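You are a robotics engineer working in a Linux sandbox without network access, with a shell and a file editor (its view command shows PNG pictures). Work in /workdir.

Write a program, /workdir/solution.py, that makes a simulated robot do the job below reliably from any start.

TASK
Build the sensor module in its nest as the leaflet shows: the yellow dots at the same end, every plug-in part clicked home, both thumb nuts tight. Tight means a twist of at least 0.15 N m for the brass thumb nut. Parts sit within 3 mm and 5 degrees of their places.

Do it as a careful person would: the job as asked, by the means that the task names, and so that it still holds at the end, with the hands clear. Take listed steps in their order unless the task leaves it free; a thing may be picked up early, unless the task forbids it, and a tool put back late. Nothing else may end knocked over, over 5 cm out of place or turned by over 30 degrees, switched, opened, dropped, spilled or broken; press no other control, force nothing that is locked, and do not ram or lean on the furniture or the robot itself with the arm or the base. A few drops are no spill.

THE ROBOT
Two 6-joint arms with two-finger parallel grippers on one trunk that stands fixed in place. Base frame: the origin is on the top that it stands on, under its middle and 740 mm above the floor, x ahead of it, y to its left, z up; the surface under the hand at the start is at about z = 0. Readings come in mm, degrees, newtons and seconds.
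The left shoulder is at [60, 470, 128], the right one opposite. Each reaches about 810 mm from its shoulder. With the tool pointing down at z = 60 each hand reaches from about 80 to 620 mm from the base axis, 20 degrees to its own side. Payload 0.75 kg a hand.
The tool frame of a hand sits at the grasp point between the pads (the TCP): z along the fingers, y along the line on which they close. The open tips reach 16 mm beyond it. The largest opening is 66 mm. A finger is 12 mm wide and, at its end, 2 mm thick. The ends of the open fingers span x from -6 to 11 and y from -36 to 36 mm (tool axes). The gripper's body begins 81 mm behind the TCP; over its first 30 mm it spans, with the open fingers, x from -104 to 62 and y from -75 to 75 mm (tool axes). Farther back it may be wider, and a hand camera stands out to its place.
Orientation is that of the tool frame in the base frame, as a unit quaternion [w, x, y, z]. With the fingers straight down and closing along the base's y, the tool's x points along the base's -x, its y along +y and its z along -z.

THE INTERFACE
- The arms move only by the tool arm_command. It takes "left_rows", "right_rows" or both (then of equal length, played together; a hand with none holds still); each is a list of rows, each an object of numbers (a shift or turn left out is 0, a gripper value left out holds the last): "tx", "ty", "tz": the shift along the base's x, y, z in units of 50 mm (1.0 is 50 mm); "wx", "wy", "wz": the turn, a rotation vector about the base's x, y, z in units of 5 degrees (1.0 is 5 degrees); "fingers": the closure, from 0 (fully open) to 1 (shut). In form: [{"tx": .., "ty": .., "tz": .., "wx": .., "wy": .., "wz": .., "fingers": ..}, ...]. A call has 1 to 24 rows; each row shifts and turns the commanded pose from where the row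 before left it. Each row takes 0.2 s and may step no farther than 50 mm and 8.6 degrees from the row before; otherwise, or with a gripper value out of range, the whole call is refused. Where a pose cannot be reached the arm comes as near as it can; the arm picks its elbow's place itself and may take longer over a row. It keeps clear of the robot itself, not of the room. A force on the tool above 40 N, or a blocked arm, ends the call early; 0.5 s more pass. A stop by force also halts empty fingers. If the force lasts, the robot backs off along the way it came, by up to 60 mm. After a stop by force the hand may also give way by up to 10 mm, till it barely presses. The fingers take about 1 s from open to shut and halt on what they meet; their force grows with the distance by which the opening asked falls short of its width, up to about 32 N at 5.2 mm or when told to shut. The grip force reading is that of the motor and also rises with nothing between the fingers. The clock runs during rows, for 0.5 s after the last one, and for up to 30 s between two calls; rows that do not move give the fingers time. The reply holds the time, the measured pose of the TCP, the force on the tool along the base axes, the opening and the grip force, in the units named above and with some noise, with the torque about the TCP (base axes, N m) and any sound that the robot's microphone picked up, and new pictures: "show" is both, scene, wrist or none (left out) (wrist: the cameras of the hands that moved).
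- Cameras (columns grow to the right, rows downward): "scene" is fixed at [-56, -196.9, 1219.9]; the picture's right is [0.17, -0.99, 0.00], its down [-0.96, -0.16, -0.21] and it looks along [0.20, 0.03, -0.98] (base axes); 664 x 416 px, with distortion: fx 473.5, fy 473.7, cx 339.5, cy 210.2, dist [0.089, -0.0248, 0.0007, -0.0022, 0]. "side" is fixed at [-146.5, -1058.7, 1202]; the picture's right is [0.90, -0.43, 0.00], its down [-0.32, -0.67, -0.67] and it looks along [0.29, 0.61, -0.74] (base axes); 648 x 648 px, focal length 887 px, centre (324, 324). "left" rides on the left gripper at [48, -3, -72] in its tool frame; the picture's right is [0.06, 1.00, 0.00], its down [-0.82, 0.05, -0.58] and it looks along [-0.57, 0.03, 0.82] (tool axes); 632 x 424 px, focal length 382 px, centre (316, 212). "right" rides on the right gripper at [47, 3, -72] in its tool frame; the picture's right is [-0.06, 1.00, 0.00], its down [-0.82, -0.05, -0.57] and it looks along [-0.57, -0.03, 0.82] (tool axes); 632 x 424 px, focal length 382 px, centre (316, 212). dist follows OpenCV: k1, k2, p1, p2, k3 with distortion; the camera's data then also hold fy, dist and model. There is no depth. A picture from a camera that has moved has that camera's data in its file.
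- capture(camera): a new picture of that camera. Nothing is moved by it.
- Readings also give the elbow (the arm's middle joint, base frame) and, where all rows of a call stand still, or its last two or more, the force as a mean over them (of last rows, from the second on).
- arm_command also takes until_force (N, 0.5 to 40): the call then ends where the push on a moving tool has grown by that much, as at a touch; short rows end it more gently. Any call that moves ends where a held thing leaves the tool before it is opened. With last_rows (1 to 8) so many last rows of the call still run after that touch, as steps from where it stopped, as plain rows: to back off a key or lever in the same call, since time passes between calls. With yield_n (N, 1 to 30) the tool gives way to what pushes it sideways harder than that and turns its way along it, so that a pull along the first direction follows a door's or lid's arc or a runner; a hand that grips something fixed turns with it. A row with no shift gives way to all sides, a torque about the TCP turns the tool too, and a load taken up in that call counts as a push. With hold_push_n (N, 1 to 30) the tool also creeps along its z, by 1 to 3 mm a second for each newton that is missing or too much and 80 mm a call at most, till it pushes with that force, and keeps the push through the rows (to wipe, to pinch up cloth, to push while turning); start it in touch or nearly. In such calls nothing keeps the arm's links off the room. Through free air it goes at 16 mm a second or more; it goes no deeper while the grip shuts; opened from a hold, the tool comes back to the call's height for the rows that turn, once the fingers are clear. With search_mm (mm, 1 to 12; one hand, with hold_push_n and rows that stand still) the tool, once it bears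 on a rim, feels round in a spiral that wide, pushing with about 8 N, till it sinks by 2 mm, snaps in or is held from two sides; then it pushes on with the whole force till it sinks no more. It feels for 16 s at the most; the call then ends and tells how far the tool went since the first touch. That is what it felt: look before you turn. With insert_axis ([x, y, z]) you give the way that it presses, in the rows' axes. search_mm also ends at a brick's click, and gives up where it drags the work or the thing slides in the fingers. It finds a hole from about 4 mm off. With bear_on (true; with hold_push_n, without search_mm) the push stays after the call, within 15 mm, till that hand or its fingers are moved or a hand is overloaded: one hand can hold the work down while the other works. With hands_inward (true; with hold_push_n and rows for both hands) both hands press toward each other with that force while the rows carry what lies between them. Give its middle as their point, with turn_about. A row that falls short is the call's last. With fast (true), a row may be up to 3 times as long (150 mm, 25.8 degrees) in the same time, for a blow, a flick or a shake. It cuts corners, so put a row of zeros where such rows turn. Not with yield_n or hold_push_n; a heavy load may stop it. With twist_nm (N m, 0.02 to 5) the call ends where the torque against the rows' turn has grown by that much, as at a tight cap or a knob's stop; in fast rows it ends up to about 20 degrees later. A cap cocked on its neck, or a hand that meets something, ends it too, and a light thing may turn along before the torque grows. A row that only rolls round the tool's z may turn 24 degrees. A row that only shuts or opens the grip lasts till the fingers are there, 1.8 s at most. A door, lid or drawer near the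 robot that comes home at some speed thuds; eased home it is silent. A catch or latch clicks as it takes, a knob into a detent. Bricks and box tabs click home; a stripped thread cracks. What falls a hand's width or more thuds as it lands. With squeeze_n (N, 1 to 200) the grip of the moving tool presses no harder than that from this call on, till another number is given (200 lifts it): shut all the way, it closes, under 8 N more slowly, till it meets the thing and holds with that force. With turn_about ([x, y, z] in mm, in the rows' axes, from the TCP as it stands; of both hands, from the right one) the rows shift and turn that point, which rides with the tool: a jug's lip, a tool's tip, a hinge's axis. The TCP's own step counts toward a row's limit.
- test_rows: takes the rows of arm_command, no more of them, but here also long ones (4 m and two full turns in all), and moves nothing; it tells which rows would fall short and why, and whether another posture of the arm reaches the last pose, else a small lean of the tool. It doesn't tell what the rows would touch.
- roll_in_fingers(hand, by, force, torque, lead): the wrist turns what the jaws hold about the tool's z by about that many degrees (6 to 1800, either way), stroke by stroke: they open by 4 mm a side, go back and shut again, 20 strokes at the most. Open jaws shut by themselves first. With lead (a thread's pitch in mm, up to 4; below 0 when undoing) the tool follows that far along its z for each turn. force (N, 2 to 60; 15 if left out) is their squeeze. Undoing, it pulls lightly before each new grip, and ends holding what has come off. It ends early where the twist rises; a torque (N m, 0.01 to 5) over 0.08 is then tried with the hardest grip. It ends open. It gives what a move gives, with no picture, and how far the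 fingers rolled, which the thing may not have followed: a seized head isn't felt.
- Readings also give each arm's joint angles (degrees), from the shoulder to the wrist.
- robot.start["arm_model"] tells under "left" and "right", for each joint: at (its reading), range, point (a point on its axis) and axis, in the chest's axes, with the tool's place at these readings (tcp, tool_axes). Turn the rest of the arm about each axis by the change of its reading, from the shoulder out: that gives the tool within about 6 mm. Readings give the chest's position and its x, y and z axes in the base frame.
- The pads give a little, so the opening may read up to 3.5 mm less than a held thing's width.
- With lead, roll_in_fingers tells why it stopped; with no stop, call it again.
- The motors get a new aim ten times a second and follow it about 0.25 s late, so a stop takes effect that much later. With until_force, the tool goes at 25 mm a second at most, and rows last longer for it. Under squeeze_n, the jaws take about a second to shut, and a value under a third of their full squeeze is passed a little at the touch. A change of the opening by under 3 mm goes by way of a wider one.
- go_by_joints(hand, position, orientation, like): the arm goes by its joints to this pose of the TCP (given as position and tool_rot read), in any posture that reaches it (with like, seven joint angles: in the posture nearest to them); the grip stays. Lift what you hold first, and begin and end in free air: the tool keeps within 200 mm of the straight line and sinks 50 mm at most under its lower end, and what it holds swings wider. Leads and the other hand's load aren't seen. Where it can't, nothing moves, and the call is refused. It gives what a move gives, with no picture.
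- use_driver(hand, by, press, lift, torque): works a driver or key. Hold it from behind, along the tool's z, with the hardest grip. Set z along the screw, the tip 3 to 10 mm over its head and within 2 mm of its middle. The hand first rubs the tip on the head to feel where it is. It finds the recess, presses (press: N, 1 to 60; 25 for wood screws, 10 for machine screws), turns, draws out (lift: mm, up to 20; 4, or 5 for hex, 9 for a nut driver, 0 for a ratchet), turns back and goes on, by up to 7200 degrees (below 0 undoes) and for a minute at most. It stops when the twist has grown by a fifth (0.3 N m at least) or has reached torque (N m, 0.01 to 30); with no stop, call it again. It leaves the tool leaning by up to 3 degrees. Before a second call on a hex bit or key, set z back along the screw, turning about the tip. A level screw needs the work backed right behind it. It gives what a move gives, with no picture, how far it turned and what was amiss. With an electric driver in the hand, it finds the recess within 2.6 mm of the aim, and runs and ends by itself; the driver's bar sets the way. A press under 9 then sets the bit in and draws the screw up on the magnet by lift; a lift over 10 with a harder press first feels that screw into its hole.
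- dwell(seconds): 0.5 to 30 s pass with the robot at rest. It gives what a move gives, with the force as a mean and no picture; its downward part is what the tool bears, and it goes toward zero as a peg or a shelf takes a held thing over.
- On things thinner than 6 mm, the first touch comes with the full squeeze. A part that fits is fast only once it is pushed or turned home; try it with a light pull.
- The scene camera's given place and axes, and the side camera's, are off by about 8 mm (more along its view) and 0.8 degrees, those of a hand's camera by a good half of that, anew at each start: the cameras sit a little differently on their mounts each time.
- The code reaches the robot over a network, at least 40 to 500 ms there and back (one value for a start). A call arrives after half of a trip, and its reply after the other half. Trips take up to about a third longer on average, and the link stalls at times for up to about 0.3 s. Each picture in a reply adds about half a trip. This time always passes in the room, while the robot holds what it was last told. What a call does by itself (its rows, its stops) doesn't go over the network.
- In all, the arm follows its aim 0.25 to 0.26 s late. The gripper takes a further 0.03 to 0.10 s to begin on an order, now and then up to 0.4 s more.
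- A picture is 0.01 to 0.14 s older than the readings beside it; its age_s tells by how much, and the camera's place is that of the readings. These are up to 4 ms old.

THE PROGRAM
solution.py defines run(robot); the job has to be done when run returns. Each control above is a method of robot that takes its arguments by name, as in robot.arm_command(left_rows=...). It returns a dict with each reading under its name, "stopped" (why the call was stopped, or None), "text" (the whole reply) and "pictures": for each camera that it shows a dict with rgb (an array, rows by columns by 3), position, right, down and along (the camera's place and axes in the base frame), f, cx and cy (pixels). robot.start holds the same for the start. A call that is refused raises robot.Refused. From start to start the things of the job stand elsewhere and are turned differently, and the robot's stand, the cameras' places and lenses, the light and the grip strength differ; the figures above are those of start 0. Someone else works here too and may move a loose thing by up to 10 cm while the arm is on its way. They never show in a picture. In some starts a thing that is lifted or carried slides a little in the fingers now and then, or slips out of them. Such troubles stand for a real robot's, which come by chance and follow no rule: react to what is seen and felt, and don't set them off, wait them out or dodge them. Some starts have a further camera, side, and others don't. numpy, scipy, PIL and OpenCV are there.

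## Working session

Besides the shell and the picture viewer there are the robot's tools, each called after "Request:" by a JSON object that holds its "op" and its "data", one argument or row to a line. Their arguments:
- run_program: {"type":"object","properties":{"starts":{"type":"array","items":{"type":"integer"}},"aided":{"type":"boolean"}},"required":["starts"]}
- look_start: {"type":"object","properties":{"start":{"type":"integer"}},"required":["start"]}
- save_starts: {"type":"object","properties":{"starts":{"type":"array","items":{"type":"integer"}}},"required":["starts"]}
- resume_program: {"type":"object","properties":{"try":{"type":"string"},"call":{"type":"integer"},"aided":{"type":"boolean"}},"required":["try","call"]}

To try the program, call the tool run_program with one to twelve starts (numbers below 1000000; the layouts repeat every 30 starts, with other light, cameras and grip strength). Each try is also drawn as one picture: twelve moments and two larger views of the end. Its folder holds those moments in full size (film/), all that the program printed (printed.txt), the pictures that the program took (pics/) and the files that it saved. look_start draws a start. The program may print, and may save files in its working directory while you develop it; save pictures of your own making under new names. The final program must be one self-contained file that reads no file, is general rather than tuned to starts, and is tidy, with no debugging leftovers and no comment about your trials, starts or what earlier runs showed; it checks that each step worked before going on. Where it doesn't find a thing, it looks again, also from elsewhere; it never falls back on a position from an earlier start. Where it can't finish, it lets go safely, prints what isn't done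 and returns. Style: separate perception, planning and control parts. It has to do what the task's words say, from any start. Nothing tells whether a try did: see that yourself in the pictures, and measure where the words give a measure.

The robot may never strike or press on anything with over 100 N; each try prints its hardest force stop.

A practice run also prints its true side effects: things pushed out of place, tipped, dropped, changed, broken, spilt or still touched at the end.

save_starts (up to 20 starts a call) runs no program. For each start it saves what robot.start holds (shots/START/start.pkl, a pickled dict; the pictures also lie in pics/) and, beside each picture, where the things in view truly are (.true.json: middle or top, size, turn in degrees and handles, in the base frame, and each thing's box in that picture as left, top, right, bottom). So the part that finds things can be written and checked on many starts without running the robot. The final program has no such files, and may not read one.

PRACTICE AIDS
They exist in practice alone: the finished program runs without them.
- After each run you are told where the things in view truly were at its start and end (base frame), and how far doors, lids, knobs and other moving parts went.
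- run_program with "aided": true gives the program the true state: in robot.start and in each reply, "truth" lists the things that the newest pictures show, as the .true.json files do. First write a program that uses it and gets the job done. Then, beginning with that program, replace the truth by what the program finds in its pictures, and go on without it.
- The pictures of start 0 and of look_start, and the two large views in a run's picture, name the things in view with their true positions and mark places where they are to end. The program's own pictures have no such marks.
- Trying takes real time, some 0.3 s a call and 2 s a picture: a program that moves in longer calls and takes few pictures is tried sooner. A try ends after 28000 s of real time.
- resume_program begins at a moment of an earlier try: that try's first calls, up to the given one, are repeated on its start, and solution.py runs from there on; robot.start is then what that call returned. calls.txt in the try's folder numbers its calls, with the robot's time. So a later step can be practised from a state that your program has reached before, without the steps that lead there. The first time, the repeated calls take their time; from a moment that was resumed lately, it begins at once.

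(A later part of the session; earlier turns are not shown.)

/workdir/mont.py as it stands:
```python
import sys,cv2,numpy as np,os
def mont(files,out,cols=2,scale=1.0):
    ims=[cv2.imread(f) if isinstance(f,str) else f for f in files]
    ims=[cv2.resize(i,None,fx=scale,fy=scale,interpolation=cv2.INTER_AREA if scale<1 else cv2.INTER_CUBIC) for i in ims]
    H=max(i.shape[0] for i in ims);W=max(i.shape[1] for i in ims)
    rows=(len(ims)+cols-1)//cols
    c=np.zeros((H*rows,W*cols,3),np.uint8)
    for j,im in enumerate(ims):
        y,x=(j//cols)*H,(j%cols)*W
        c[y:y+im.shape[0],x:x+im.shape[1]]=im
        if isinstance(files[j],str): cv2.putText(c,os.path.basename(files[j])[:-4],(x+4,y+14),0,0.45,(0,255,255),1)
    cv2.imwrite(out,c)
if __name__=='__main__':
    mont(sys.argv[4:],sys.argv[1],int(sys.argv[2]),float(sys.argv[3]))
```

View /workdir/pics/a.png

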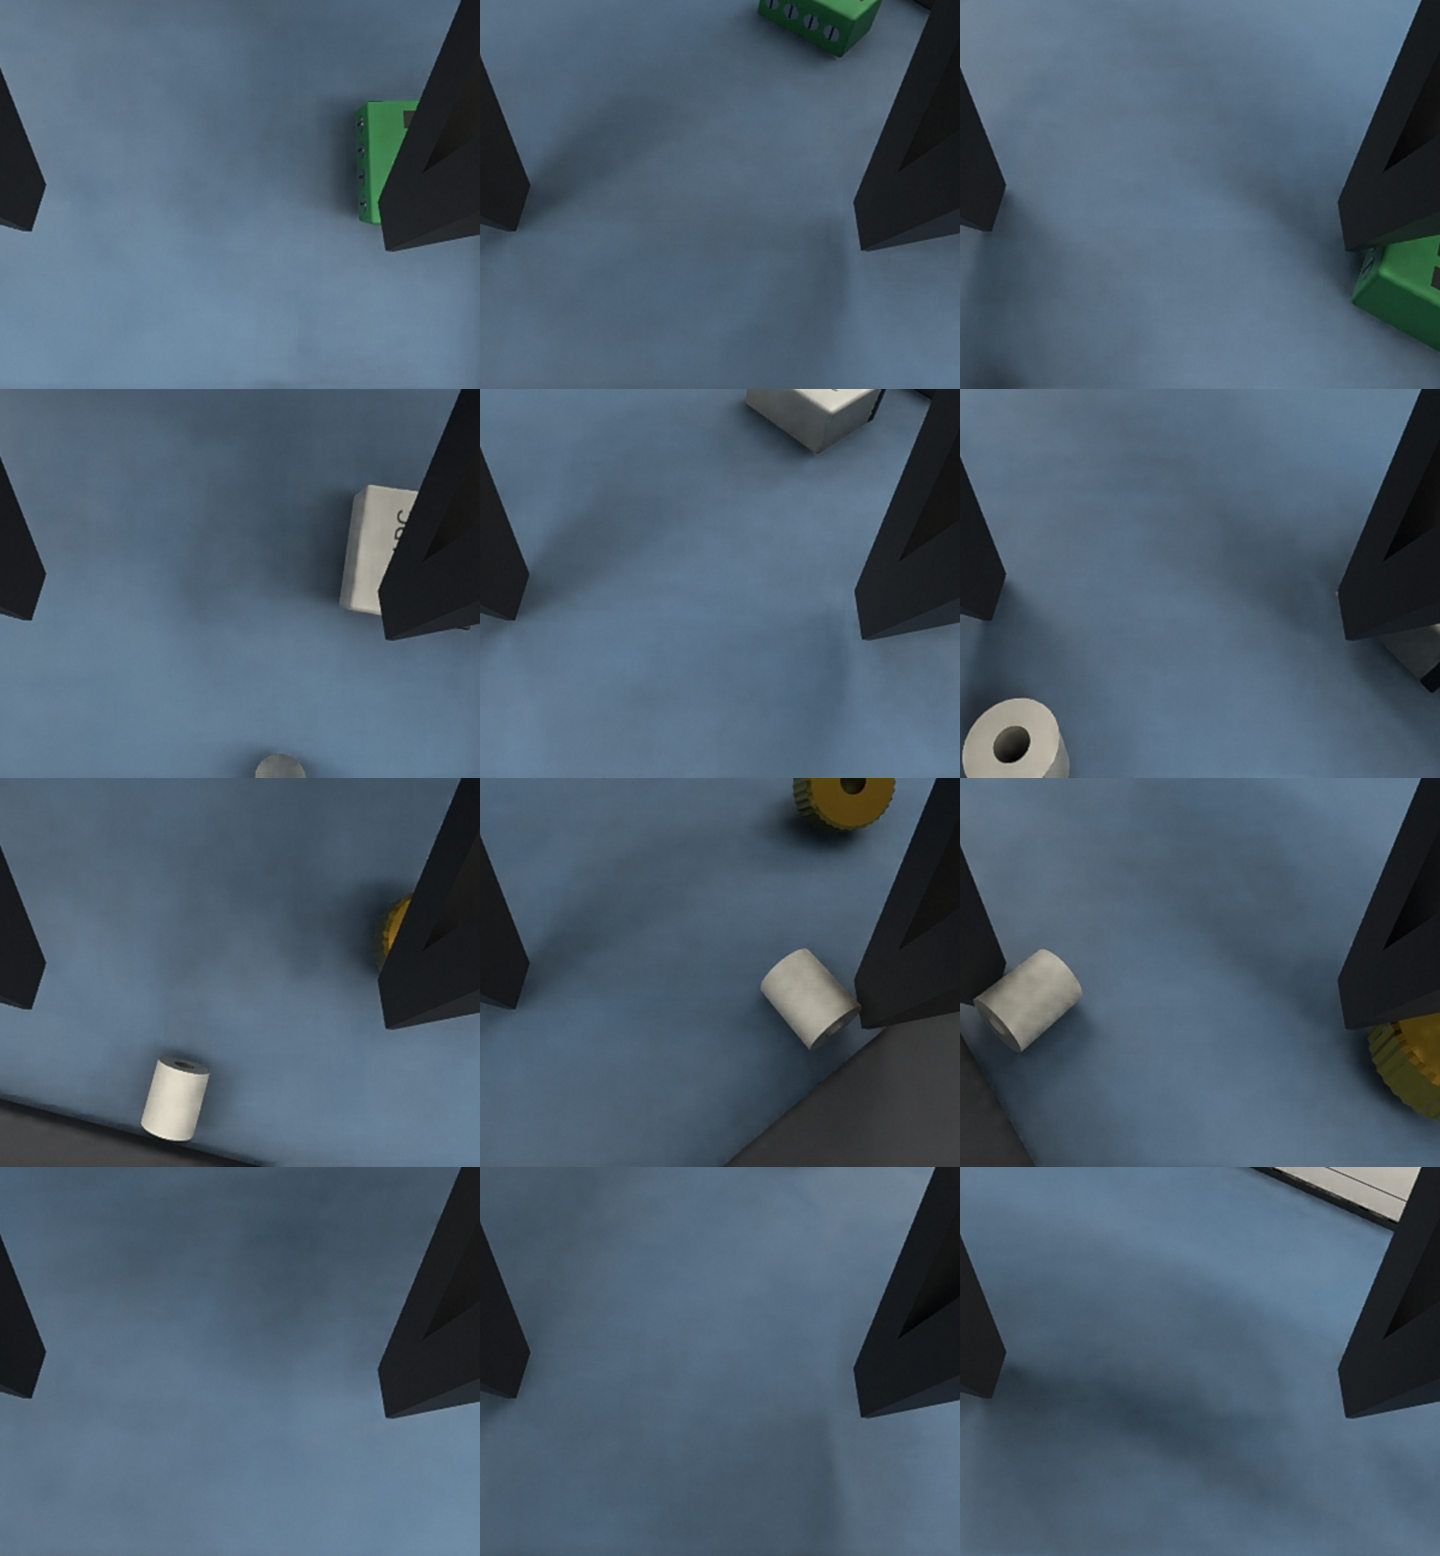

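```bash
cd /workdir; python3 -c "
import pickle,cv2,numpy as np
st,log=pickle.load(open('runs/006_start5/log.pkl','rb'))
prev={}
for n,e in enumerate(log):
    o=e['o'];s=e['side'];d=np.array(o[s+'_position'])-e['p']
    ex=[l for l in o['text'].split('\n') if not l.startswith(('left_','right_','chest','clock','left joints allow','right joints allow','pictures'))]
    if ex or np.linalg.norm(d-prev.get(s,d))>18: print(n,s,e['p'].round(0),d.round(0),o[s+'_joint angles'],ex,[k for k in o if not k.startswith(('left_','right_','chest'))])
    prev[s]=d
"
```

```text
15 left [327.  20. 258.] [  4.  -2. -19.] [50.2, 13.6, 0.0, 78.3, 28.0, 60.7, -47.0] [] ['stopped', 'text', 'clock', "left joints allow a turn about the tool's z of", 'pictures']
33 left [259.  12. 313.] [ -2.  46. -30.] [53.4, 35.5, 0.0, 31.2, 32.1, 124.8, 81.2] ['left hand out of reach, approached as far as the arm can: row 8 (row 8: joint 5 at its end (1 is at the shoulder); short by 21.0 mm and 5.0 degrees)'] ['stopped', 'text', 'clock', 'left hand out of reach, approached as far as the arm can', "left joints allow a turn about the tool's z of", 'pictures']
54 left [455. 323. 107.] [ -9.  49. -44.] [15.4, 12.7, 0.0, 106.3, -2.8, 57.5, 67.0] [] ['stopped', 'text', 'clock', "left joints allow a turn about the tool's z of", 'pictures']
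55 left [467.  52.  68.] [ -7.  97. -32.] [37.0, 66.3, 0.0, 19.7, 5.4, 119.5, 24.2] ['left hand out of reach, approached as far as the arm can: row 10 (row 10: the arm is stretched; short by 24.0 mm and 7.0 degrees)'] ['stopped', 'text', 'clock', 'left hand out of reach, approached as far as the arm can', "left joints allow a turn about the tool's z of", 'pictures']
57 left [440.  51.  44.] [  5. 103. -21.] [41.0, 27.9, 0.0, 91.9, -5.4, 47.5, 67.2] [] ['stopped', 'text', 'clock', "left joints allow a turn about the tool's z of", 'pictures']
58 left [440.  51. 104.] [ -9.  99. -46.] [42.2, 25.2, 0.0, 88.5, -4.1, 56.9, 67.9] [] ['stopped', 'text', 'clock', "left joints allow a turn about the tool's z of", 'pictures']
59 left [300. 400. 200.] [ -5.  92. -27.] [-12.1, -28.7, 0.0, 128.5, 8.3, 71.4, 9.4] [] ['stopped', 'text', 'clock', "left joints allow a turn about the tool's z of", 'pictures']
60 right [259.   8. 314.] [  53. -138.  -23.] [46.5, 27.8, 0.0, 40.7, 18.8, 125.5, 56.1] ['right hand out of reach, approached as far as the arm can: row 8 (row 8: joint 5 at its end (1 is at the shoulder); short by 36.0 mm and 3.0 degrees)'] ['stopped', 'text', 'clock', 'right hand out of reach, approached as far as the arm can', "right joints allow a turn about the tool's z of", 'pictures']
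71 right [ 113. -340.  116.] [  45. -124.   -2.] [8.9, -51.4, 0.0, 150.6, -2.8, 81.0, -99.5] ["right hand out of reach, approached as far as the arm can: row 4 (row 4: the arm would meet the robot's body; short by 22.0 mm and 6.0 degrees)"] ['stopped', 'text', 'clock', 'right hand out of reach, approached as far as the arm can', "right joints allow a turn about the tool's z of", 'pictures']
72 right [ 121. -301.   85.] [  38. -162.   29.] [9.3, -51.4, 0.0, 150.8, -2.8, 80.7, -98.5] ["right hand out of reach, approached as far as the arm can: row 1 (row 1: the arm would meet the robot's body; short by 7.0 mm and 6.0 degrees)"] ['stopped', 'text', 'clock', 'right hand out of reach, approached as far as the arm can', "right joints allow a turn about the tool's z of", 'pictures']
73 right [  82. -319.   85.] [  76. -144.   28.] [9.4, -51.4, 0.0, 150.8, -2.8, 80.7, -98.5] ["right hand out of reach, approached as far as the arm can: row 1 (row 1: the arm would meet the robot's body; short by 5.0 mm and 7.0 degrees)"] ['stopped', 'text', 'clock', 'right hand out of reach, approached as far as the arm can', "right joints allow a turn about the tool's z of", 'pictures']
74 right [  64. -301.  143.] [  93. -162.  -30.] [9.8, -51.4, 0.0, 150.8, -2.8, 80.9, -94.1] ["right hand out of reach, approached as far as the arm can: row 1 (row 1: the arm would meet the robot's body; short by 2.0 mm and 4.0 degrees)"] ['stopped', 'text', 'clock', 'right hand out of reach, approached as far as the arm can', "right joints allow a turn about the tool's z of", 'pictures']
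75 right [  58. -358.  122.] [ 100. -105.   -9.] [9.8, -51.4, 0.0, 150.8, -2.8, 81.0, -94.1] ["right hand out of reach, approached as far as the arm can: row 1 (row 1: the arm would meet the robot's body; short by 11.0 mm and 8.0 degrees)"] ['stopped', 'text', 'clock', 'right hand out of reach, approached as far as the arm can', "right joints allow a turn about the tool's z of", 'pictures']
77 right [ 472. -368.  292.] [  98. -103.  -24.] [12.9, 46.8, 0.0, 15.7, -41.3, 120.0, -138.9] ['right hand out of reach, approached as far as the arm can: row 12 (row 12: the arm is stretched; short by 9.0 mm and 4.0 degrees)'] ['stopped', 'text', 'clock', 'right hand out of reach, approached as far as the arm can', "right joints allow a turn about the tool's z of", 'pictures']
79 right [ 457. -359.  271.] [ 106. -220.  -47.] [-9.9, 48.4, 0.0, 14.1, -7.1, 121.9, -125.8] ['right hand out of reach, approached as far as the arm can: row 3 (row 3: joint 5 at its end (1 is at the shoulder); short by 6.0 mm and 3.0 degrees)'] ['stopped', 'text', 'clock', 'right hand out of reach, approached as far as the arm can', "right joints allow a turn about the tool's z of", 'pictures']
81 right [ 334. -433.  102.] [ 116. -192.  -43.] [-25.3, 16.8, 0.0, 101.3, 9.0, 59.1, -175.0] ['right hand out of reach, approached as far as the arm can: row 6 (row 6: joint 6 at its end (1 is at the shoulder); short by 7.0 mm and 6.0 degrees)'] ['stopped', 'text', 'clock', 'right hand out of reach, approached as far as the arm can', "right joints allow a turn about the tool's z of", 'pictures']
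```

```bash
cd /workdir
cat > dev/rect.py <<'E'
import numpy as np,cv2
def rect(pic,c,z,half,res,yaw=0,grid=10):
    a=np.radians(yaw);ex=np.array([np.cos(a),np.sin(a),0]);ey=np.array([-np.sin(a),np.cos(a),0])
    u=np.arange(-half[1],half[1],res);v=np.arange(-half[0],half[0],res)
    U,V=np.meshgrid(u,v)
    P=np.array([c[0],c[1],z])-V[...,None]*ex-U[...,None]*ey-pic['position']
    Z=P@pic['along'];x=P@pic['right']/Z*pic['f']+pic['cx']-.5;y=P@pic['down']/Z*pic['f']+pic['cy']-.5
    im=cv2.remap(np.ascontiguousarray(pic['rgb'][...,::-1]),x.astype('f4'),y.astype('f4'),cv2.INTER_CUBIC)
    for g in np.arange(-300,300,grid):
        i=int((half[1]-g)/res);j=int((half[0]-g)/res)
        cv2.line(im,(i,0),(i,6),(0,255,255));cv2.line(im,(0,j),(6,j),(0,255,255))
        if g%(2*grid)==0: cv2.putText(im,str(g),(i-8,18),0,.35,(0,255,255));cv2.putText(im,str(g),(8,j+4),0,.35,(0,255,255))
    return im
E
python3 -c "
import pickle,cv2,numpy as np,sys
sys.path.insert(0,'dev')
from rect import *
from mont import mont
st,log=pickle.load(open('runs/006_start5/log.pkl','rb'))
P=lambda n:log[n]['o']['pictures'][log[n]['side']]
mont([P(n)['rgb'][::-1,::-1,::-1] for n in [33,34,36,38,61,70,71,78,80]],'pics/a.png',3,0.85)
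"
```

```text
(no output)
```

View /workdir/pics/a.png

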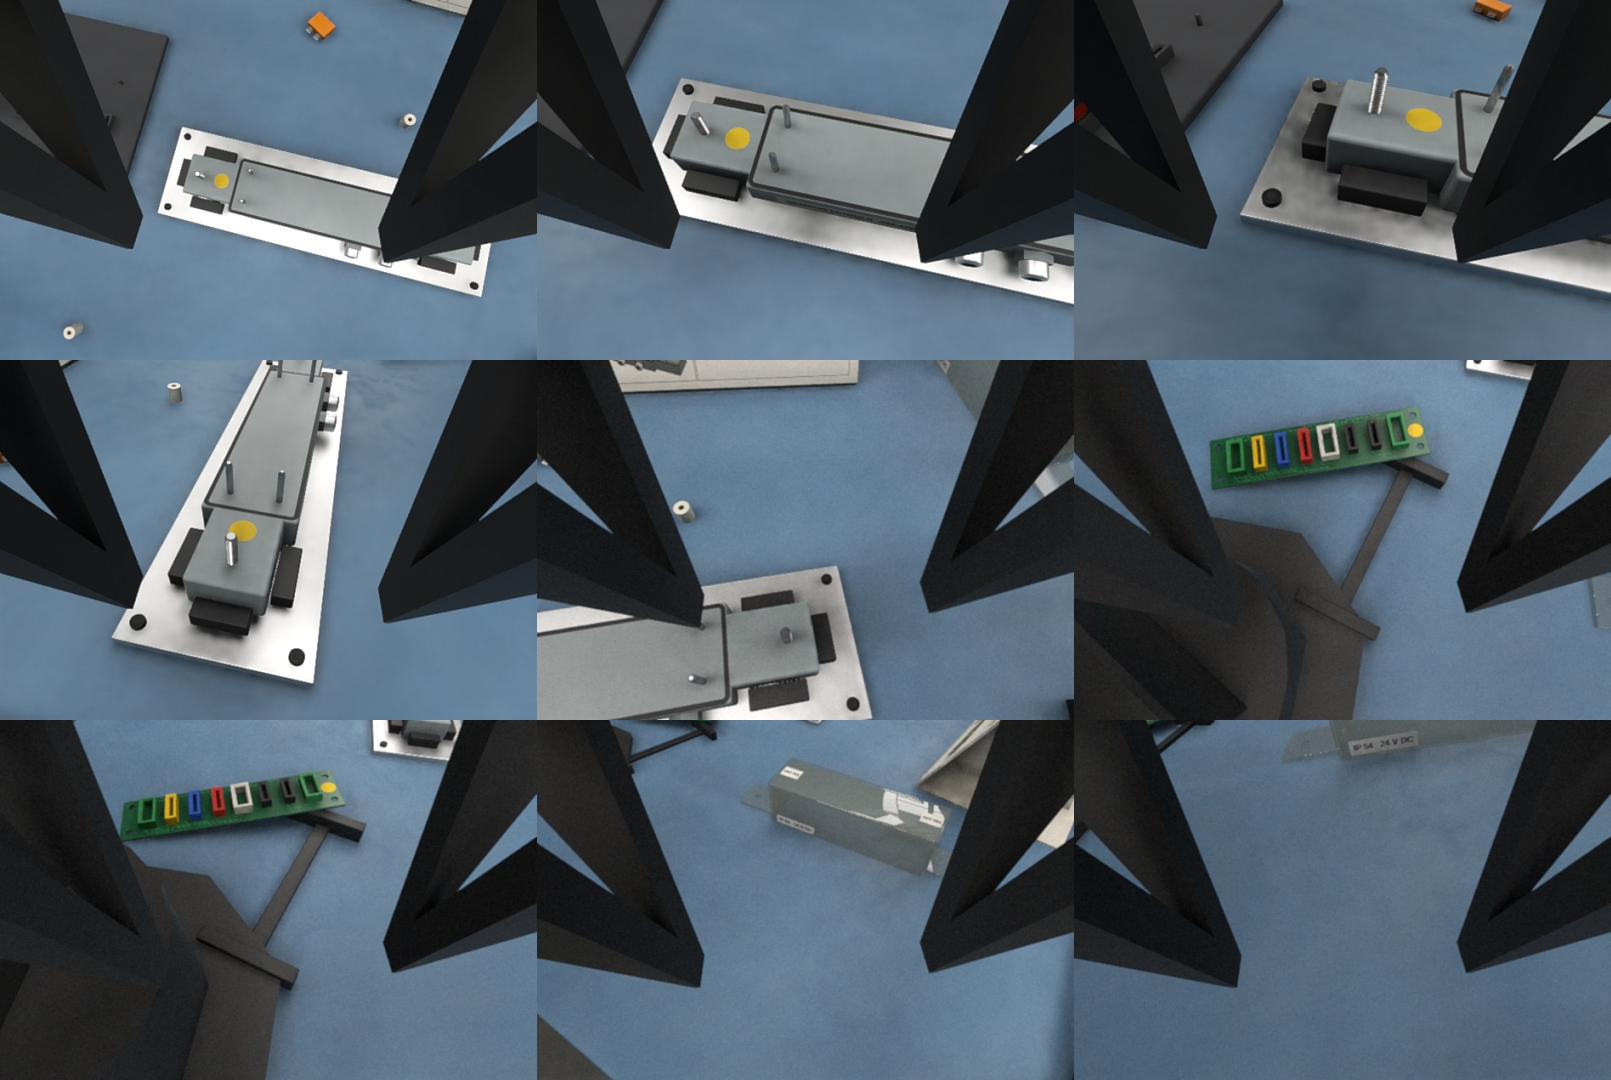

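```bash
mkdir -p /workdir/src; cd /workdir; cat > src/a_geometry.py <<'E'
import itertools
from dataclasses import dataclass, field

import cv2
import numpy as np
from scipy import ndimage
from scipy.optimize import least_squares
from scipy.spatial.transform import Rotation

# =============================================================================
# Geometry: poses are 4 x 4 matrices, lengths are in mm, angles in degrees
# =============================================================================

X, Y, Z = np.eye(3)


def turn(vector):
    """The rotation matrix of a rotation vector."""
    return cv2.Rodrigues(np.radians(np.asarray(vector, float)))[0]


def turn_vector(matrix):
    return Rotation.from_matrix(matrix).as_rotvec(degrees=True)


def pose(position=(0, 0, 0), rotation=None):
    result = np.eye(4)
    result[:3, 3] = position
    if rotation is not None:
        result[:3, :3] = rotation
    return result


def flat_pose(x, y, z, yaw):
    return pose((x, y, z), turn(Z * yaw))


def twist_pose(twist):
    """The pose for a shift (first three numbers) and a rotation vector (last three)."""
    return pose(twist[:3], turn(twist[3:]))


def inverse(frame):
    return pose(-frame[:3, :3].T @ frame[:3, 3], frame[:3, :3].T)


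def apply(frame, points):
    return np.asarray(points, float) @ frame[:3, :3].T + frame[:3, 3]


def shifted(frame, shift):
    return pose(shift) @ frame


def difference(target, frame):
    """Shift and rotation vector, in the outer axes, that lead from frame to target."""
    return np.r_[target[:3, 3] - frame[:3, 3], turn_vector(target[:3, :3] @ frame[:3, :3].T)]


def stepped(frame, step):
    """The frame after a shift and a turn about its own origin, both in the outer axes."""
    return pose(frame[:3, 3] + step[:3], turn(step[3:]) @ frame[:3, :3])


def norm(vector):
    return float(np.linalg.norm(vector))


def unit(vectors):
    vectors = np.asarray(vectors, float)
    return vectors / np.maximum(np.linalg.norm(vectors, axis=-1, keepdims=True), 1e-9)


def angle_between(a, b):
    return float(np.degrees(np.arccos(np.clip(unit(a) @ unit(b), -1, 1))))


def heading(vector):
    return float(np.degrees(np.arctan2(vector[1], vector[0])))


def wrapped(angle, period=360.0):
    return (angle + period / 2) % period - period / 2


def tool_down(yaw=0.0, pitch=0.0, roll=0.0):
    """A tool orientation: pointing down, then tipped ahead (pitch) and aside (roll), then turned."""
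    return turn(Z * yaw) @ turn(Y * -pitch) @ turn(X * roll) @ np.diag([-1.0, 1.0, -1.0])
E
cat > src/d_kinematics.py <<'E'
# =============================================================================
# Planning: the arm's kinematics
# =============================================================================

JOINTS = [0, 1, 3, 4, 5, 6]


class Kinematics:
    """One arm as its motors read it: waist, shoulder, elbow and a roll-pitch-roll wrist."""

    def __init__(self, start, side):
        model = start["arm_model"][side]
        points = np.array(model["point"])[JOINTS]
        at = np.array(model["at"])[JOINTS]
        way = float(np.sign(model["axis"][0][2]))
        self.signs = np.array([way, 1, 1, way, 1, way])
        self.shoulder = points[1] + np.round(start["chest position"])
        upper = points[2] - points[1]
        self.upper = norm(upper)
        self.crank = float(np.degrees(np.arcsin(
            upper @ turn(Z * way * at[0])[:, 0] / self.upper))) - at[1]
        self.fore = norm(points[4] - points[2])
        self.hand = norm(np.array(model["tcp"]) - points[4])
        self.limits = np.array(model["range"])[JOINTS] + [3.0, -3.0]
        self.limits[2] = 12.0, 146.0
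        self.limits[4, 0] = 14.0

    def chain(self, joints):
        """The elbow's and the wrist's place, the joints' axes and the tool's pose."""
        q = np.asarray(joints) * self.signs
        waist = turn(Z * q[0])
        elbow = self.shoulder + self.upper * (waist @ turn(Y * (q[1] + self.crank))[:, 2])
        fore = waist @ turn(Y * (q[1] + q[2]))
        wrist = elbow + self.fore * fore[:, 2]
        rolled = fore @ turn(Z * q[3])
        rotation = rolled @ turn(Y * q[4]) @ turn(Z * q[5])
        axes = np.array([Z, waist[:, 1], waist[:, 1], fore[:, 2], rolled[:, 1], rotation[:, 2]])
        tool = pose(wrist + self.hand * rotation[:, 2], rotation)
        return elbow, wrist, axes * self.signs[:, None], tool

    def forward(self, joints):
        return self.chain(joints)[3]

    def jacobian(self, joints):
        """The tool's shift (mm) and turn (degrees) for a degree at each joint."""
        elbow, wrist, axes, tool = self.chain(joints)
        levers = tool[:3, 3] - np.array([self.shoulder, self.shoulder, elbow, wrist, wrist, wrist])
        return np.vstack([np.radians(np.cross(axes, levers)).T, axes.T])

    def solve(self, tool, slack=0.0):
        """The elbow-up joint angles for a pose, or None if it lies out of reach."""
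        wrist = tool[:3, 3] - self.hand * tool[:3, 2] - self.shoulder
        cosine = (wrist @ wrist - self.upper ** 2 - self.fore ** 2) / (2 * self.upper * self.fore)
        if abs(cosine) > 1:
            return None
        bend = np.arccos(cosine)
        lean = np.arctan2(np.hypot(wrist[0], wrist[1]), wrist[2]) - np.arctan2(
            self.fore * np.sin(bend), self.upper + self.fore * cosine)
        waist = heading(wrist)
        rest = (turn(Z * waist) @ turn(Y * np.degrees(lean + bend))).T @ tool[:3, :3]
        joints = self.signs * [
            waist, np.degrees(lean) - self.crank, np.degrees(bend) + self.crank,
            heading(rest[:, 2]), angle_between(rest[:, 2], Z), heading([-rest[2, 0], rest[2, 1]])]
        return joints if self.room(joints) >= -slack else None

    def room(self, joints):
        """How far the nearest joint is from its limit."""
        return float(min((joints - self.limits[:, 0]).min(), (self.limits[:, 1] - joints).min()))
E
cat > dev/ctl0.py <<'E'
import pickle,time
class Arm:
    HALF=np.array([.25,1.25,.5,.3,.4,.3])
    def __init__(s,robot,side,log):
        s.r=robot;s.side=side;s.log=log;s.k=Kinematics(robot.start,side)
        s.read(robot.start)
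        s.cmd=s.tool.copy();s.qc=s.q.copy();s.bias=np.array([0,-.55,0,0,0,0.]);s.half=s.HALF.copy()
    def read(s,o):
        s.o=o;q=np.array(o[s.side+'_joint angles'])[JOINTS]
        J=s.k.jacobian(q)[:3];s.q=q+J.T@np.linalg.solve(J@J.T+3*np.eye(3),np.array(o[s.side+'_position'])-s.k.forward(q)[:3,3])
        s.tool=s.k.forward(s.q)
    def send(s,qc,still=0,tag='',fingers=None,nmin=1,want=None,show='none',**kw):
        n=nmin
        while True:
            P=[s.cmd]+[s.k.forward(s.qc+(qc-s.qc)*i/n) for i in range(1,n+1)]
            D=[difference(b,a) for a,b in zip(P,P[1:])]
            if all(norm(d[:3])<45 and norm(d[3:])<8.3 for d in D): break
            n+=1
        rows=[dict(zip(['tx','ty','tz','wx','wy','wz'],map(float,d/[50,50,50,5,5,5]))) for d in D]+[dict(tx=0)]*still
        if fingers is not None: rows[0]['fingers']=fingers
        q0=s.q
        for i in range(0,len(rows),24):
            o=s.r.arm_command(**{s.side+'_rows':rows[i:i+24]},show=show if i+24>=len(rows) else 'none',**kw)
            if 'out of reach' in o['text']: print('REACH',tag,o['text'])
        s.cmd=P[-1];s.qc=np.array(qc);s.read(o)
        s.log.append(dict(side=s.side,tag=tag,qc=s.qc,q0=q0,q=s.q,want=want,bias=s.bias.copy(),o=o,n=n))
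        return o
    def step(s,q,**kw):
        d=q-s.q;way=np.where(abs(d)>.03,np.sign(d),0);q0=s.q
        qc=np.where(way!=0,q+s.bias+way*s.half,np.clip(s.qc,s.q+s.bias-.7*s.half,s.q+s.bias+.7*s.half))
        o=s.send(qc,want=q,**kw)
        s.bias+=np.where(way!=0,q-s.q,0)*.8
        return o
    def go(s,T,its=1,**kw):
        q=s.k.solve(T)
        if q is None: print('no ik',kw.get('tag'),T[:3,3]);return None
        for i in range(its): o=s.step(q,**(kw if i==its-1 else dict(tag=kw.get('tag',''))))
        return o
E
cat > dev/exp_ctl.py <<'E'
def run(robot):
    print('wall',time.time())
    log=[];rng=np.random.default_rng(0)
    L=Arm(robot,'left',log)
    print(L.k.upper,L.k.crank,L.k.fore,L.k.hand,L.k.shoulder,difference(L.tool,pose(robot.start['left_position'],Rotation.from_quat(np.roll(robot.start['left_tool_rot'],-1)).as_matrix())))
    for P,R in (([260,200,130],tool_down(-90)),([260,-50,130],tool_down(-90,20)),([300,400,130],tool_down(0))):
        T=pose(P,R);L.go(T,3,tag='big')
        for size in (10,3,3,1,1,.5,.5):
            T=stepped(T,np.r_[unit(rng.normal(size=3))*size,rng.normal(size=3)*size*.2])
            L.go(T,3,tag=f's{size}')
    for e in log: e['o'].pop('pictures',None)
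    pickle.dump((robot.start,log),open('log.pkl','wb'))
    print('wall',time.time())
E
cat src/a_geometry.py src/d_kinematics.py dev/ctl0.py dev/exp_ctl.py > solution.py
```

```text
(no output)
```

Request:
{"op": "run_program", "data": {
  "starts": [5,36,68]
}}

```text
start 5: the program ran to its end; ended at 65 s after 72 calls; force stops 0; side effects: none; picture: runs/007_start5/film.png
truly, at the start (base frame, mm): circuit board middle [100.0, -292.0, 14.0], turned -161.0 degrees; clear cover middle [480.0, -366.0, 28.0], turned -175.0 degrees; spacer middle [432.0, 390.0, 6.0], turned -93.0 degrees; spacer middle [80.0, 226.0, 7.0], turned -130.0 degrees; spacer middle [384.0, -65.0, 7.0], turned -112.0 degrees; spacer middle [253.0, 492.0, 7.0], turned 59.0 degrees; terminal plug middle [382.0, 470.0, 7.0], turned 101.0 degrees; blade fuse middle [210.0, 486.0, 5.0], turned 5.0 degrees; blade fuse middle [469.0, 52.0, 5.0], turned -33.0 degrees; relay middle [310.0, 471.0, 7.0], turned 65.0 degrees; red sensor card middle [240.0, 255.0, 25.0], turned -90.0 degrees; blue sensor card middle [300.0, 405.0, 25.0], turned -90.0 degrees; yellow sensor card middle [240.0, 355.0, 25.0], turned -90.0 degrees; terminal plug middle [300.0, 305.0, 21.0], turned -90.0 degrees; brass thumb nut middle [477.0, 342.0, 8.0], turned 101.0 degrees; brass thumb nut middle [575.0, 223.0, 8.0], turned -47.0 degrees
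truly, at the end (base frame, mm): circuit board middle [100.0, -292.0, 14.0], turned -161.0 degrees; clear cover middle [480.0, -366.0, 28.0], turned -175.0 degrees; spacer middle [432.0, 390.0, 6.0], turned -93.0 degrees; spacer middle [80.0, 226.0, 7.0], turned -130.0 degrees; spacer middle [384.0, -65.0, 7.0], turned -112.0 degrees; spacer middle [253.0, 492.0, 7.0], turned 59.0 degrees; terminal plug middle [382.0, 470.0, 7.0], turned 101.0 degrees; blade fuse middle [210.0, 486.0, 5.0], turned 5.0 degrees; blade fuse middle [469.0, 52.0, 5.0], turned -33.0 degrees; relay middle [310.0, 471.0, 7.0], turned 65.0 degrees; red sensor card middle [240.0, 255.0, 25.0], turned -90.0 degrees; blue sensor card middle [300.0, 405.0, 25.0], turned -90.0 degrees; yellow sensor card middle [240.0, 355.0, 25.0], turned -90.0 degrees; terminal plug middle [300.0, 305.0, 21.0], turned -90.0 degrees; brass thumb nut middle [477.0, 342.0, 8.0], turned 101.0 degrees; brass thumb nut middle [575.0, 223.0, 8.0], turned -47.0 degrees
wall 1798014129.3115354
305.8939031755946 11.22181501442446 300.0237823906631 199.70746105241034 [ 60. 470. 128.] [-0.00570718  0.01047475 -0.00469553 -0.0453425   0.13986253 -0.10237317]
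wall 1798014198.9552073

start 36: the program ran to its end; ended at 62 s after 72 calls; force stops 0; side effects: none; picture: runs/007_start36/film.png
truly, at the start (base frame, mm): circuit board middle [104.0, -301.0, 5.0], turned -156.0 degrees; clear cover middle [411.0, -203.0, 28.0], turned -108.0 degrees; spacer middle [409.0, 191.0, 7.0], turned -46.0 degrees; spacer middle [373.0, 76.0, 7.0], turned 65.0 degrees; spacer middle [458.0, 74.0, 7.0], turned 149.0 degrees; spacer middle [418.0, 56.0, 7.0], turned 69.0 degrees; terminal plug middle [93.0, 338.0, 12.0], turned -88.0 degrees; blade fuse middle [470.0, 209.0, 5.0], turned 78.0 degrees; blade fuse middle [384.0, -15.0, 5.0], turned 131.0 degrees; relay middle [193.0, 506.0, 16.0], turned 83.0 degrees; red sensor card middle [240.0, 255.0, 25.0], turned -90.0 degrees; blue sensor card middle [300.0, 405.0, 25.0], turned -90.0 degrees; yellow sensor card middle [240.0, 355.0, 25.0], turned -90.0 degrees; terminal plug middle [91.0, 251.0, 12.0], turned -177.0 degrees; brass thumb nut middle [353.0, 439.0, 16.0], turned 157.0 degrees; brass thumb nut middle [387.0, 317.0, 16.0], turned 81.0 degrees
truly, at the end (base frame, mm): circuit board middle [104.0, -301.0, 5.0], turned -156.0 degrees; clear cover middle [411.0, -203.0, 28.0], turned -108.0 degrees; spacer middle [409.0, 191.0, 7.0], turned -46.0 degrees; spacer middle [373.0, 76.0, 7.0], turned 65.0 degrees; spacer middle [458.0, 74.0, 7.0], turned 149.0 degrees; spacer middle [418.0, 56.0, 7.0], turned 69.0 degrees; terminal plug middle [93.0, 338.0, 12.0], turned -88.0 degrees; blade fuse middle [470.0, 209.0, 5.0], turned 78.0 degrees; blade fuse middle [384.0, -15.0, 5.0], turned 131.0 degrees; relay middle [193.0, 506.0,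 16.0], turned 83.0 degrees; red sensor card middle [240.0, 255.0, 25.0], turned -90.0 degrees; blue sensor card middle [300.0, 405.0, 25.0], turned -90.0 degrees; yellow sensor card middle [240.0, 355.0, 25.0], turned -90.0 degrees; terminal plug middle [91.0, 251.0, 12.0], turned -177.0 degrees; brass thumb nut middle [353.0, 439.0, 16.0], turned 157.0 degrees; brass thumb nut middle [387.0, 317.0, 16.0], turned 81.0 degrees
wall 1798014129.7532773
305.92721356558 11.21577755450903 300.02578222546146 199.70723572269483 [ 60. 470. 128.] [-0.02472027  0.00456935  0.00867309  0.00826846  0.12601353 -0.11754303]
wall 1798014197.9993863

start 68: the program ran to its end; ended at 63 s after 72 calls; force stops 0; side effects: none; picture: runs/007_start68/film.png
truly, at the start (base frame, mm): circuit board middle [62.0, -316.0, 5.0], turned -166.0 degrees; clear cover middle [359.0, -305.0, 28.0], turned -94.0 degrees; spacer middle [264.0, 438.0, 15.0], turned 158.0 degrees; spacer middle [16.0, 267.0, 7.0], turned 52.0 degrees; spacer middle [120.0, 88.0, 7.0], turned -14.0 degrees; spacer middle [351.0, 161.0, 7.0], turned -129.0 degrees; terminal plug middle [229.0, 322.0, 20.0], turned -167.0 degrees; blade fuse middle [509.0, 359.0, 5.0], turned -106.0 degrees; blade fuse middle [377.0, 101.0, 5.0], turned 95.0 degrees; relay middle [564.0, 229.0, 16.0], turned 165.0 degrees; red sensor card middle [240.0, 255.0, 25.0], turned -90.0 degrees; blue sensor card middle [300.0, 405.0, 25.0], turned -90.0 degrees; yellow sensor card middle [240.0, 355.0, 25.0], turned -90.0 degrees; terminal plug middle [326.0, 291.0, 20.0], turned -32.0 degrees; brass thumb nut middle [270.0, 501.0, 8.0], turned -119.0 degrees; brass thumb nut middle [472.0, 255.0, 8.0],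 turned 8.0 degrees
truly, at the end (base frame, mm): circuit board middle [62.0, -316.0, 5.0], turned -166.0 degrees; clear cover middle [359.0, -305.0, 28.0], turned -94.0 degrees; spacer middle [264.0, 438.0, 15.0], turned 158.0 degrees; spacer middle [16.0, 267.0, 7.0], turned 52.0 degrees; spacer middle [120.0, 88.0, 7.0], turned -14.0 degrees; spacer middle [351.0, 161.0, 7.0], turned -129.0 degrees; terminal plug middle [229.0, 322.0, 20.0], turned -167.0 degrees; blade fuse middle [509.0, 359.0, 5.0], turned -106.0 degrees; blade fuse middle [377.0, 101.0, 5.0], turned 95.0 degrees; relay middle [564.0, 229.0, 16.0], turned 165.0 degrees; red sensor card middle [240.0, 255.0, 25.0], turned -90.0 degrees; blue sensor card middle [300.0, 405.0, 25.0], turned -90.0 degrees; yellow sensor card middle [240.0, 355.0, 25.0], turned -90.0 degrees; terminal plug middle [326.0, 291.0, 20.0], turned -32.0 degrees; brass thumb nut middle [270.0, 501.0, 8.0], turned -119.0 degrees; brass thumb nut middle [472.0, 255.0, 8.0], turned 8.0 degrees
wall 1798014130.3981478
305.85795722851486 11.231212706882543 299.94627852333826 199.7065096585487 [ 60. 470. 128.] [ 0.02313238  0.00093667 -0.02322963  0.00831841  0.04051514 -0.08399419]
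wall 1798014199.5048187
```

```bash
cd /workdir; for d in $(ls -d runs/* | tail -3); do echo $d; cat $d/printed.txt | cut -c1-200; done; cat > dev/an2.py <<'E'
import sys,glob
exec(open('/workdir/src/a_geometry.py').read());exec(open('/workdir/src/d_kinematics.py').read())
import pickle
np.set_printoptions(suppress=True,linewidth=200,precision=2)
for d in sorted(glob.glob('runs/*'))[-3:]:
    st,log=pickle.load(open(d+'/log.pkl','rb'));k=Kinematics(st,'left')
    E={}
    for n,e in enumerate(log):
        err=difference(k.forward(e['q']),k.forward(e['want']))
        E.setdefault((e['tag'],n%3),[]).append(norm(err[:3]))
    print(d,{k:round(float(np.mean(v)),2) for k,v in E.items()})
    for blk in range(3):
        s=''
        for j in range(6):
            x=np.array([(e['qc'][j]-e['q'][j],e['q'][j]-e['q0'][j]) for e in log[blk*24:blk*24+24]])
            up=x[x[:,1]>.1,0];dn=x[x[:,1]<-.1,0]
            s+=f' | {np.mean(up):.2f}({np.std(up):.2f}) {np.mean(dn):.2f}({np.std(dn):.2f})'
        print(s)
E
python3 dev/an2.py 2>/dev/null
```

```text
runs/007_start36
wall 1798014129.7532773
305.92721356558 11.21577755450903 300.02578222546146 199.70723572269483 [ 60. 470. 128.] [-0.02472027  0.00456935  0.00867309  0.00826846  0.12601353 -0.11754303]
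wall 1798014197.9993863
runs/007_start5
wall 1798014129.3115354
305.8939031755946 11.22181501442446 300.0237823906631 199.70746105241034 [ 60. 470. 128.] [-0.00570718  0.01047475 -0.00469553 -0.0453425   0.13986253 -0.10237317]
wall 1798014198.9552073
runs/007_start68
wall 1798014130.3981478
305.85795722851486 11.231212706882543 299.94627852333826 199.7065096585487 [ 60. 470. 128.] [ 0.02313238  0.00093667 -0.02322963  0.00831841  0.04051514 -0.08399419]
wall 1798014199.5048187
runs/007_start36 {('big', 0): 8.8, ('big', 1): 2.48, ('big', 2): 2.39, ('s10', 0): 2.39, ('s10', 1): 3.43, ('s10', 2): 2.73, ('s3', 0): 2.42, ('s3', 1): 3.2, ('s3', 2): 2.9, ('s1', 0): 3.17, ('s1', 1): 4.05, ('s1', 2): 3.11, ('s0.5', 0): 2.89, ('s0.5', 1): 2.94, ('s0.5', 2): 3.05}
 | 0.48(0.13) 0.08(0.07) | 0.82(0.18) -1.06(0.19) | 0.07(0.24) -0.94(0.18) | -0.53(0.09) -0.95(0.09) | -0.20(0.19) -0.69(0.23) | 0.80(0.21) 0.33(0.32)
 | 0.30(0.02) -0.11(0.06) | 0.42(0.19) -1.96(0.17) | -0.34(0.30) -1.35(0.37) | -0.51(0.13) -0.78(0.17) | 0.21(0.22) -0.14(0.28) | 0.55(0.28) 0.14(0.11)
 | 0.40(0.26) 0.16(0.24) | 1.40(0.14) -0.23(0.17) | -0.06(0.12) -0.98(0.10) | -0.10(0.15) -0.34(0.15) | 0.08(0.14) -0.40(0.13) | 0.42(0.37) 0.21(0.22)
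runs/007_start5 {('big', 0): 9.42, ('big', 1): 1.69, ('big', 2): 3.65, ('s10', 0): 1.4, ('s10', 1): 3.57, ('s10', 2): 2.76, ('s3', 0): 2.11, ('s3', 1): 2.77, ('s3', 2): 2.66, ('s1', 0): 2.5, ('s1', 1): 2.39, ('s1', 2): 2.72, ('s0.5', 0): 3.65, ('s0.5', 1): 3.04, ('s0.5', 2): 3.63}
 | 0.18(0.15) -0.19(0.11) | 0.94(0.07) -1.11(0.12) | -0.15(0.31) -0.96(0.25) | -0.37(0.11) -0.67(0.14) | 0.35(0.18) -0.20(0.27) | 0.27(0.17) 0.10(0.16)
 | 0.17(0.05) -0.17(0.11) | 0.34(0.15) -2.02(0.30) | -0.51(0.34) -1.31(0.28) | -0.12(0.19) -0.45(0.13) | 0.89(0.22) 0.30(0.15) | 0.27(0.17) 0.02(0.18)
 | -0.23(0.11) -0.60(0.15) | 1.29(0.09) -0.40(0.19) | 0.13(0.25) -0.77(0.15) | 0.49(0.14) 0.21(0.14) | 0.01(0.16) -0.48(0.14) | -0.40(0.20) -0.78(0.17)
runs/007_start68 {('big', 0): 7.8, ('big', 1): 3.18, ('big', 2): 2.74, ('s10', 0): 2.0, ('s10', 1): 3.34, ('s10', 2): 2.99, ('s3', 0): 2.78, ('s3', 1): 2.68, ('s3', 2): 2.84, ('s1', 0): 2.68, ('s1', 1): 2.89, ('s1', 2): 3.27, ('s0.5', 0): 3.36, ('s0.5', 1): 3.42, ('s0.5', 2): 3.15}
 | 0.47(0.04) 0.10(0.10) | 0.57(0.12) -1.29(0.14) | 0.22(0.13) -0.73(0.11) | -0.51(0.13) -0.75(0.10) | -0.04(0.15) -0.48(0.17) | 0.66(0.15) 0.21(0.23)
 | 0.33(0.04) -0.04(0.04) | 0.22(0.29) -2.03(0.18) | -0.37(0.17) -1.32(0.25) | -0.39(0.16) -0.70(0.17) | 0.45(0.16) 0.06(0.15) | 0.57(0.13) 0.20(0.15)
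 | 0.19(0.13) -0.21(0.14) | 1.16(0.13) -0.56(0.12) | 0.07(0.16) -0.88(0.12) | 0.11(0.14) -0.22(0.10) | 0.02(0.19) -0.31(0.15) | 0.24(0.16) -0.14(0.18)
```

```bash
cd /workdir
cat > dev/exp_ctl.py <<'E'
def run(robot):
    log=[];rng=np.random.default_rng(0)
    L=Arm(robot,'left',log);k=L.k
    L.half=np.array([.12,.75,.33,.1,.14,.08])
    def approach(q,qc,tag):
        down=np.linalg.solve(k.jacobian(q),[0,0,-1,0,0,0])
        lead=np.where(down>=0,1,-1)*np.maximum(abs(down)*8,[.8,2.8,1.5,.8,.9,.8])
        n=4
        path=[qc-lead]+[qc-lead*f for f in (.6,.3,.1,0)]
        P=[L.cmd]+[k.forward(x) for x in path]
        rows=[dict(zip(['tx','ty','tz','wx','wy','wz'],map(float,difference(b,a)/[50,50,50,5,5,5]))) for a,b in zip(P,P[1:])]
        rows.insert(1,dict(tx=0))
        q0=L.q;o=robot.arm_command(left_rows=rows);L.cmd=P[-1];L.qc=qc.copy();L.read(o)
        print(tag,difference(L.tool,k.forward(q)).round(2),(L.q-q).round(2))
    for P,R in (([260,200,130],tool_down(-90)),([260,-50,130],tool_down(-90,20))):
        T=pose(P,R);L.go(T,2,tag='big')
        for size in (10,3,1,1):
            T=stepped(T,np.r_[unit(rng.normal(size=3))*size,rng.normal(size=3)*size*.2])
            for i in range(4):
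                L.go(T,1,tag=f's{size}',nmin=2)
                print('play',size,difference(L.tool,T).round(2),(L.q-k.solve(T)).round(2))
        off=L.qc-L.q
        for size in (3,1,1):
            T=stepped(T,np.r_[unit(rng.normal(size=3))*size,rng.normal(size=3)*size*.2]);q=k.solve(T)
            for i in range(3):
                approach(q,q+off,f'uni{size}');off=L.qc-L.q
        for i in range(3):
            L.read(robot.dwell(seconds=1.0));print('dwell',difference(L.tool,T).round(2))
        for i in range(3):
            T=shifted(T,[0,0,-4]);q=k.solve(T);L.send(q+off,nmin=2);print('down',difference(L.tool,T).round(2),L.o['left_contact_force'])
E
cat src/a_geometry.py src/d_kinematics.py dev/ctl0.py dev/exp_ctl.py > solution.py; sed -i 's/^import itertools/import itertools/; s/^X, Y, Z = np.eye(3)/X, Y, Z = np.eye(3); np.set_printoptions(suppress=True,linewidth=200)/' solution.py
```

```text
(no output)
```

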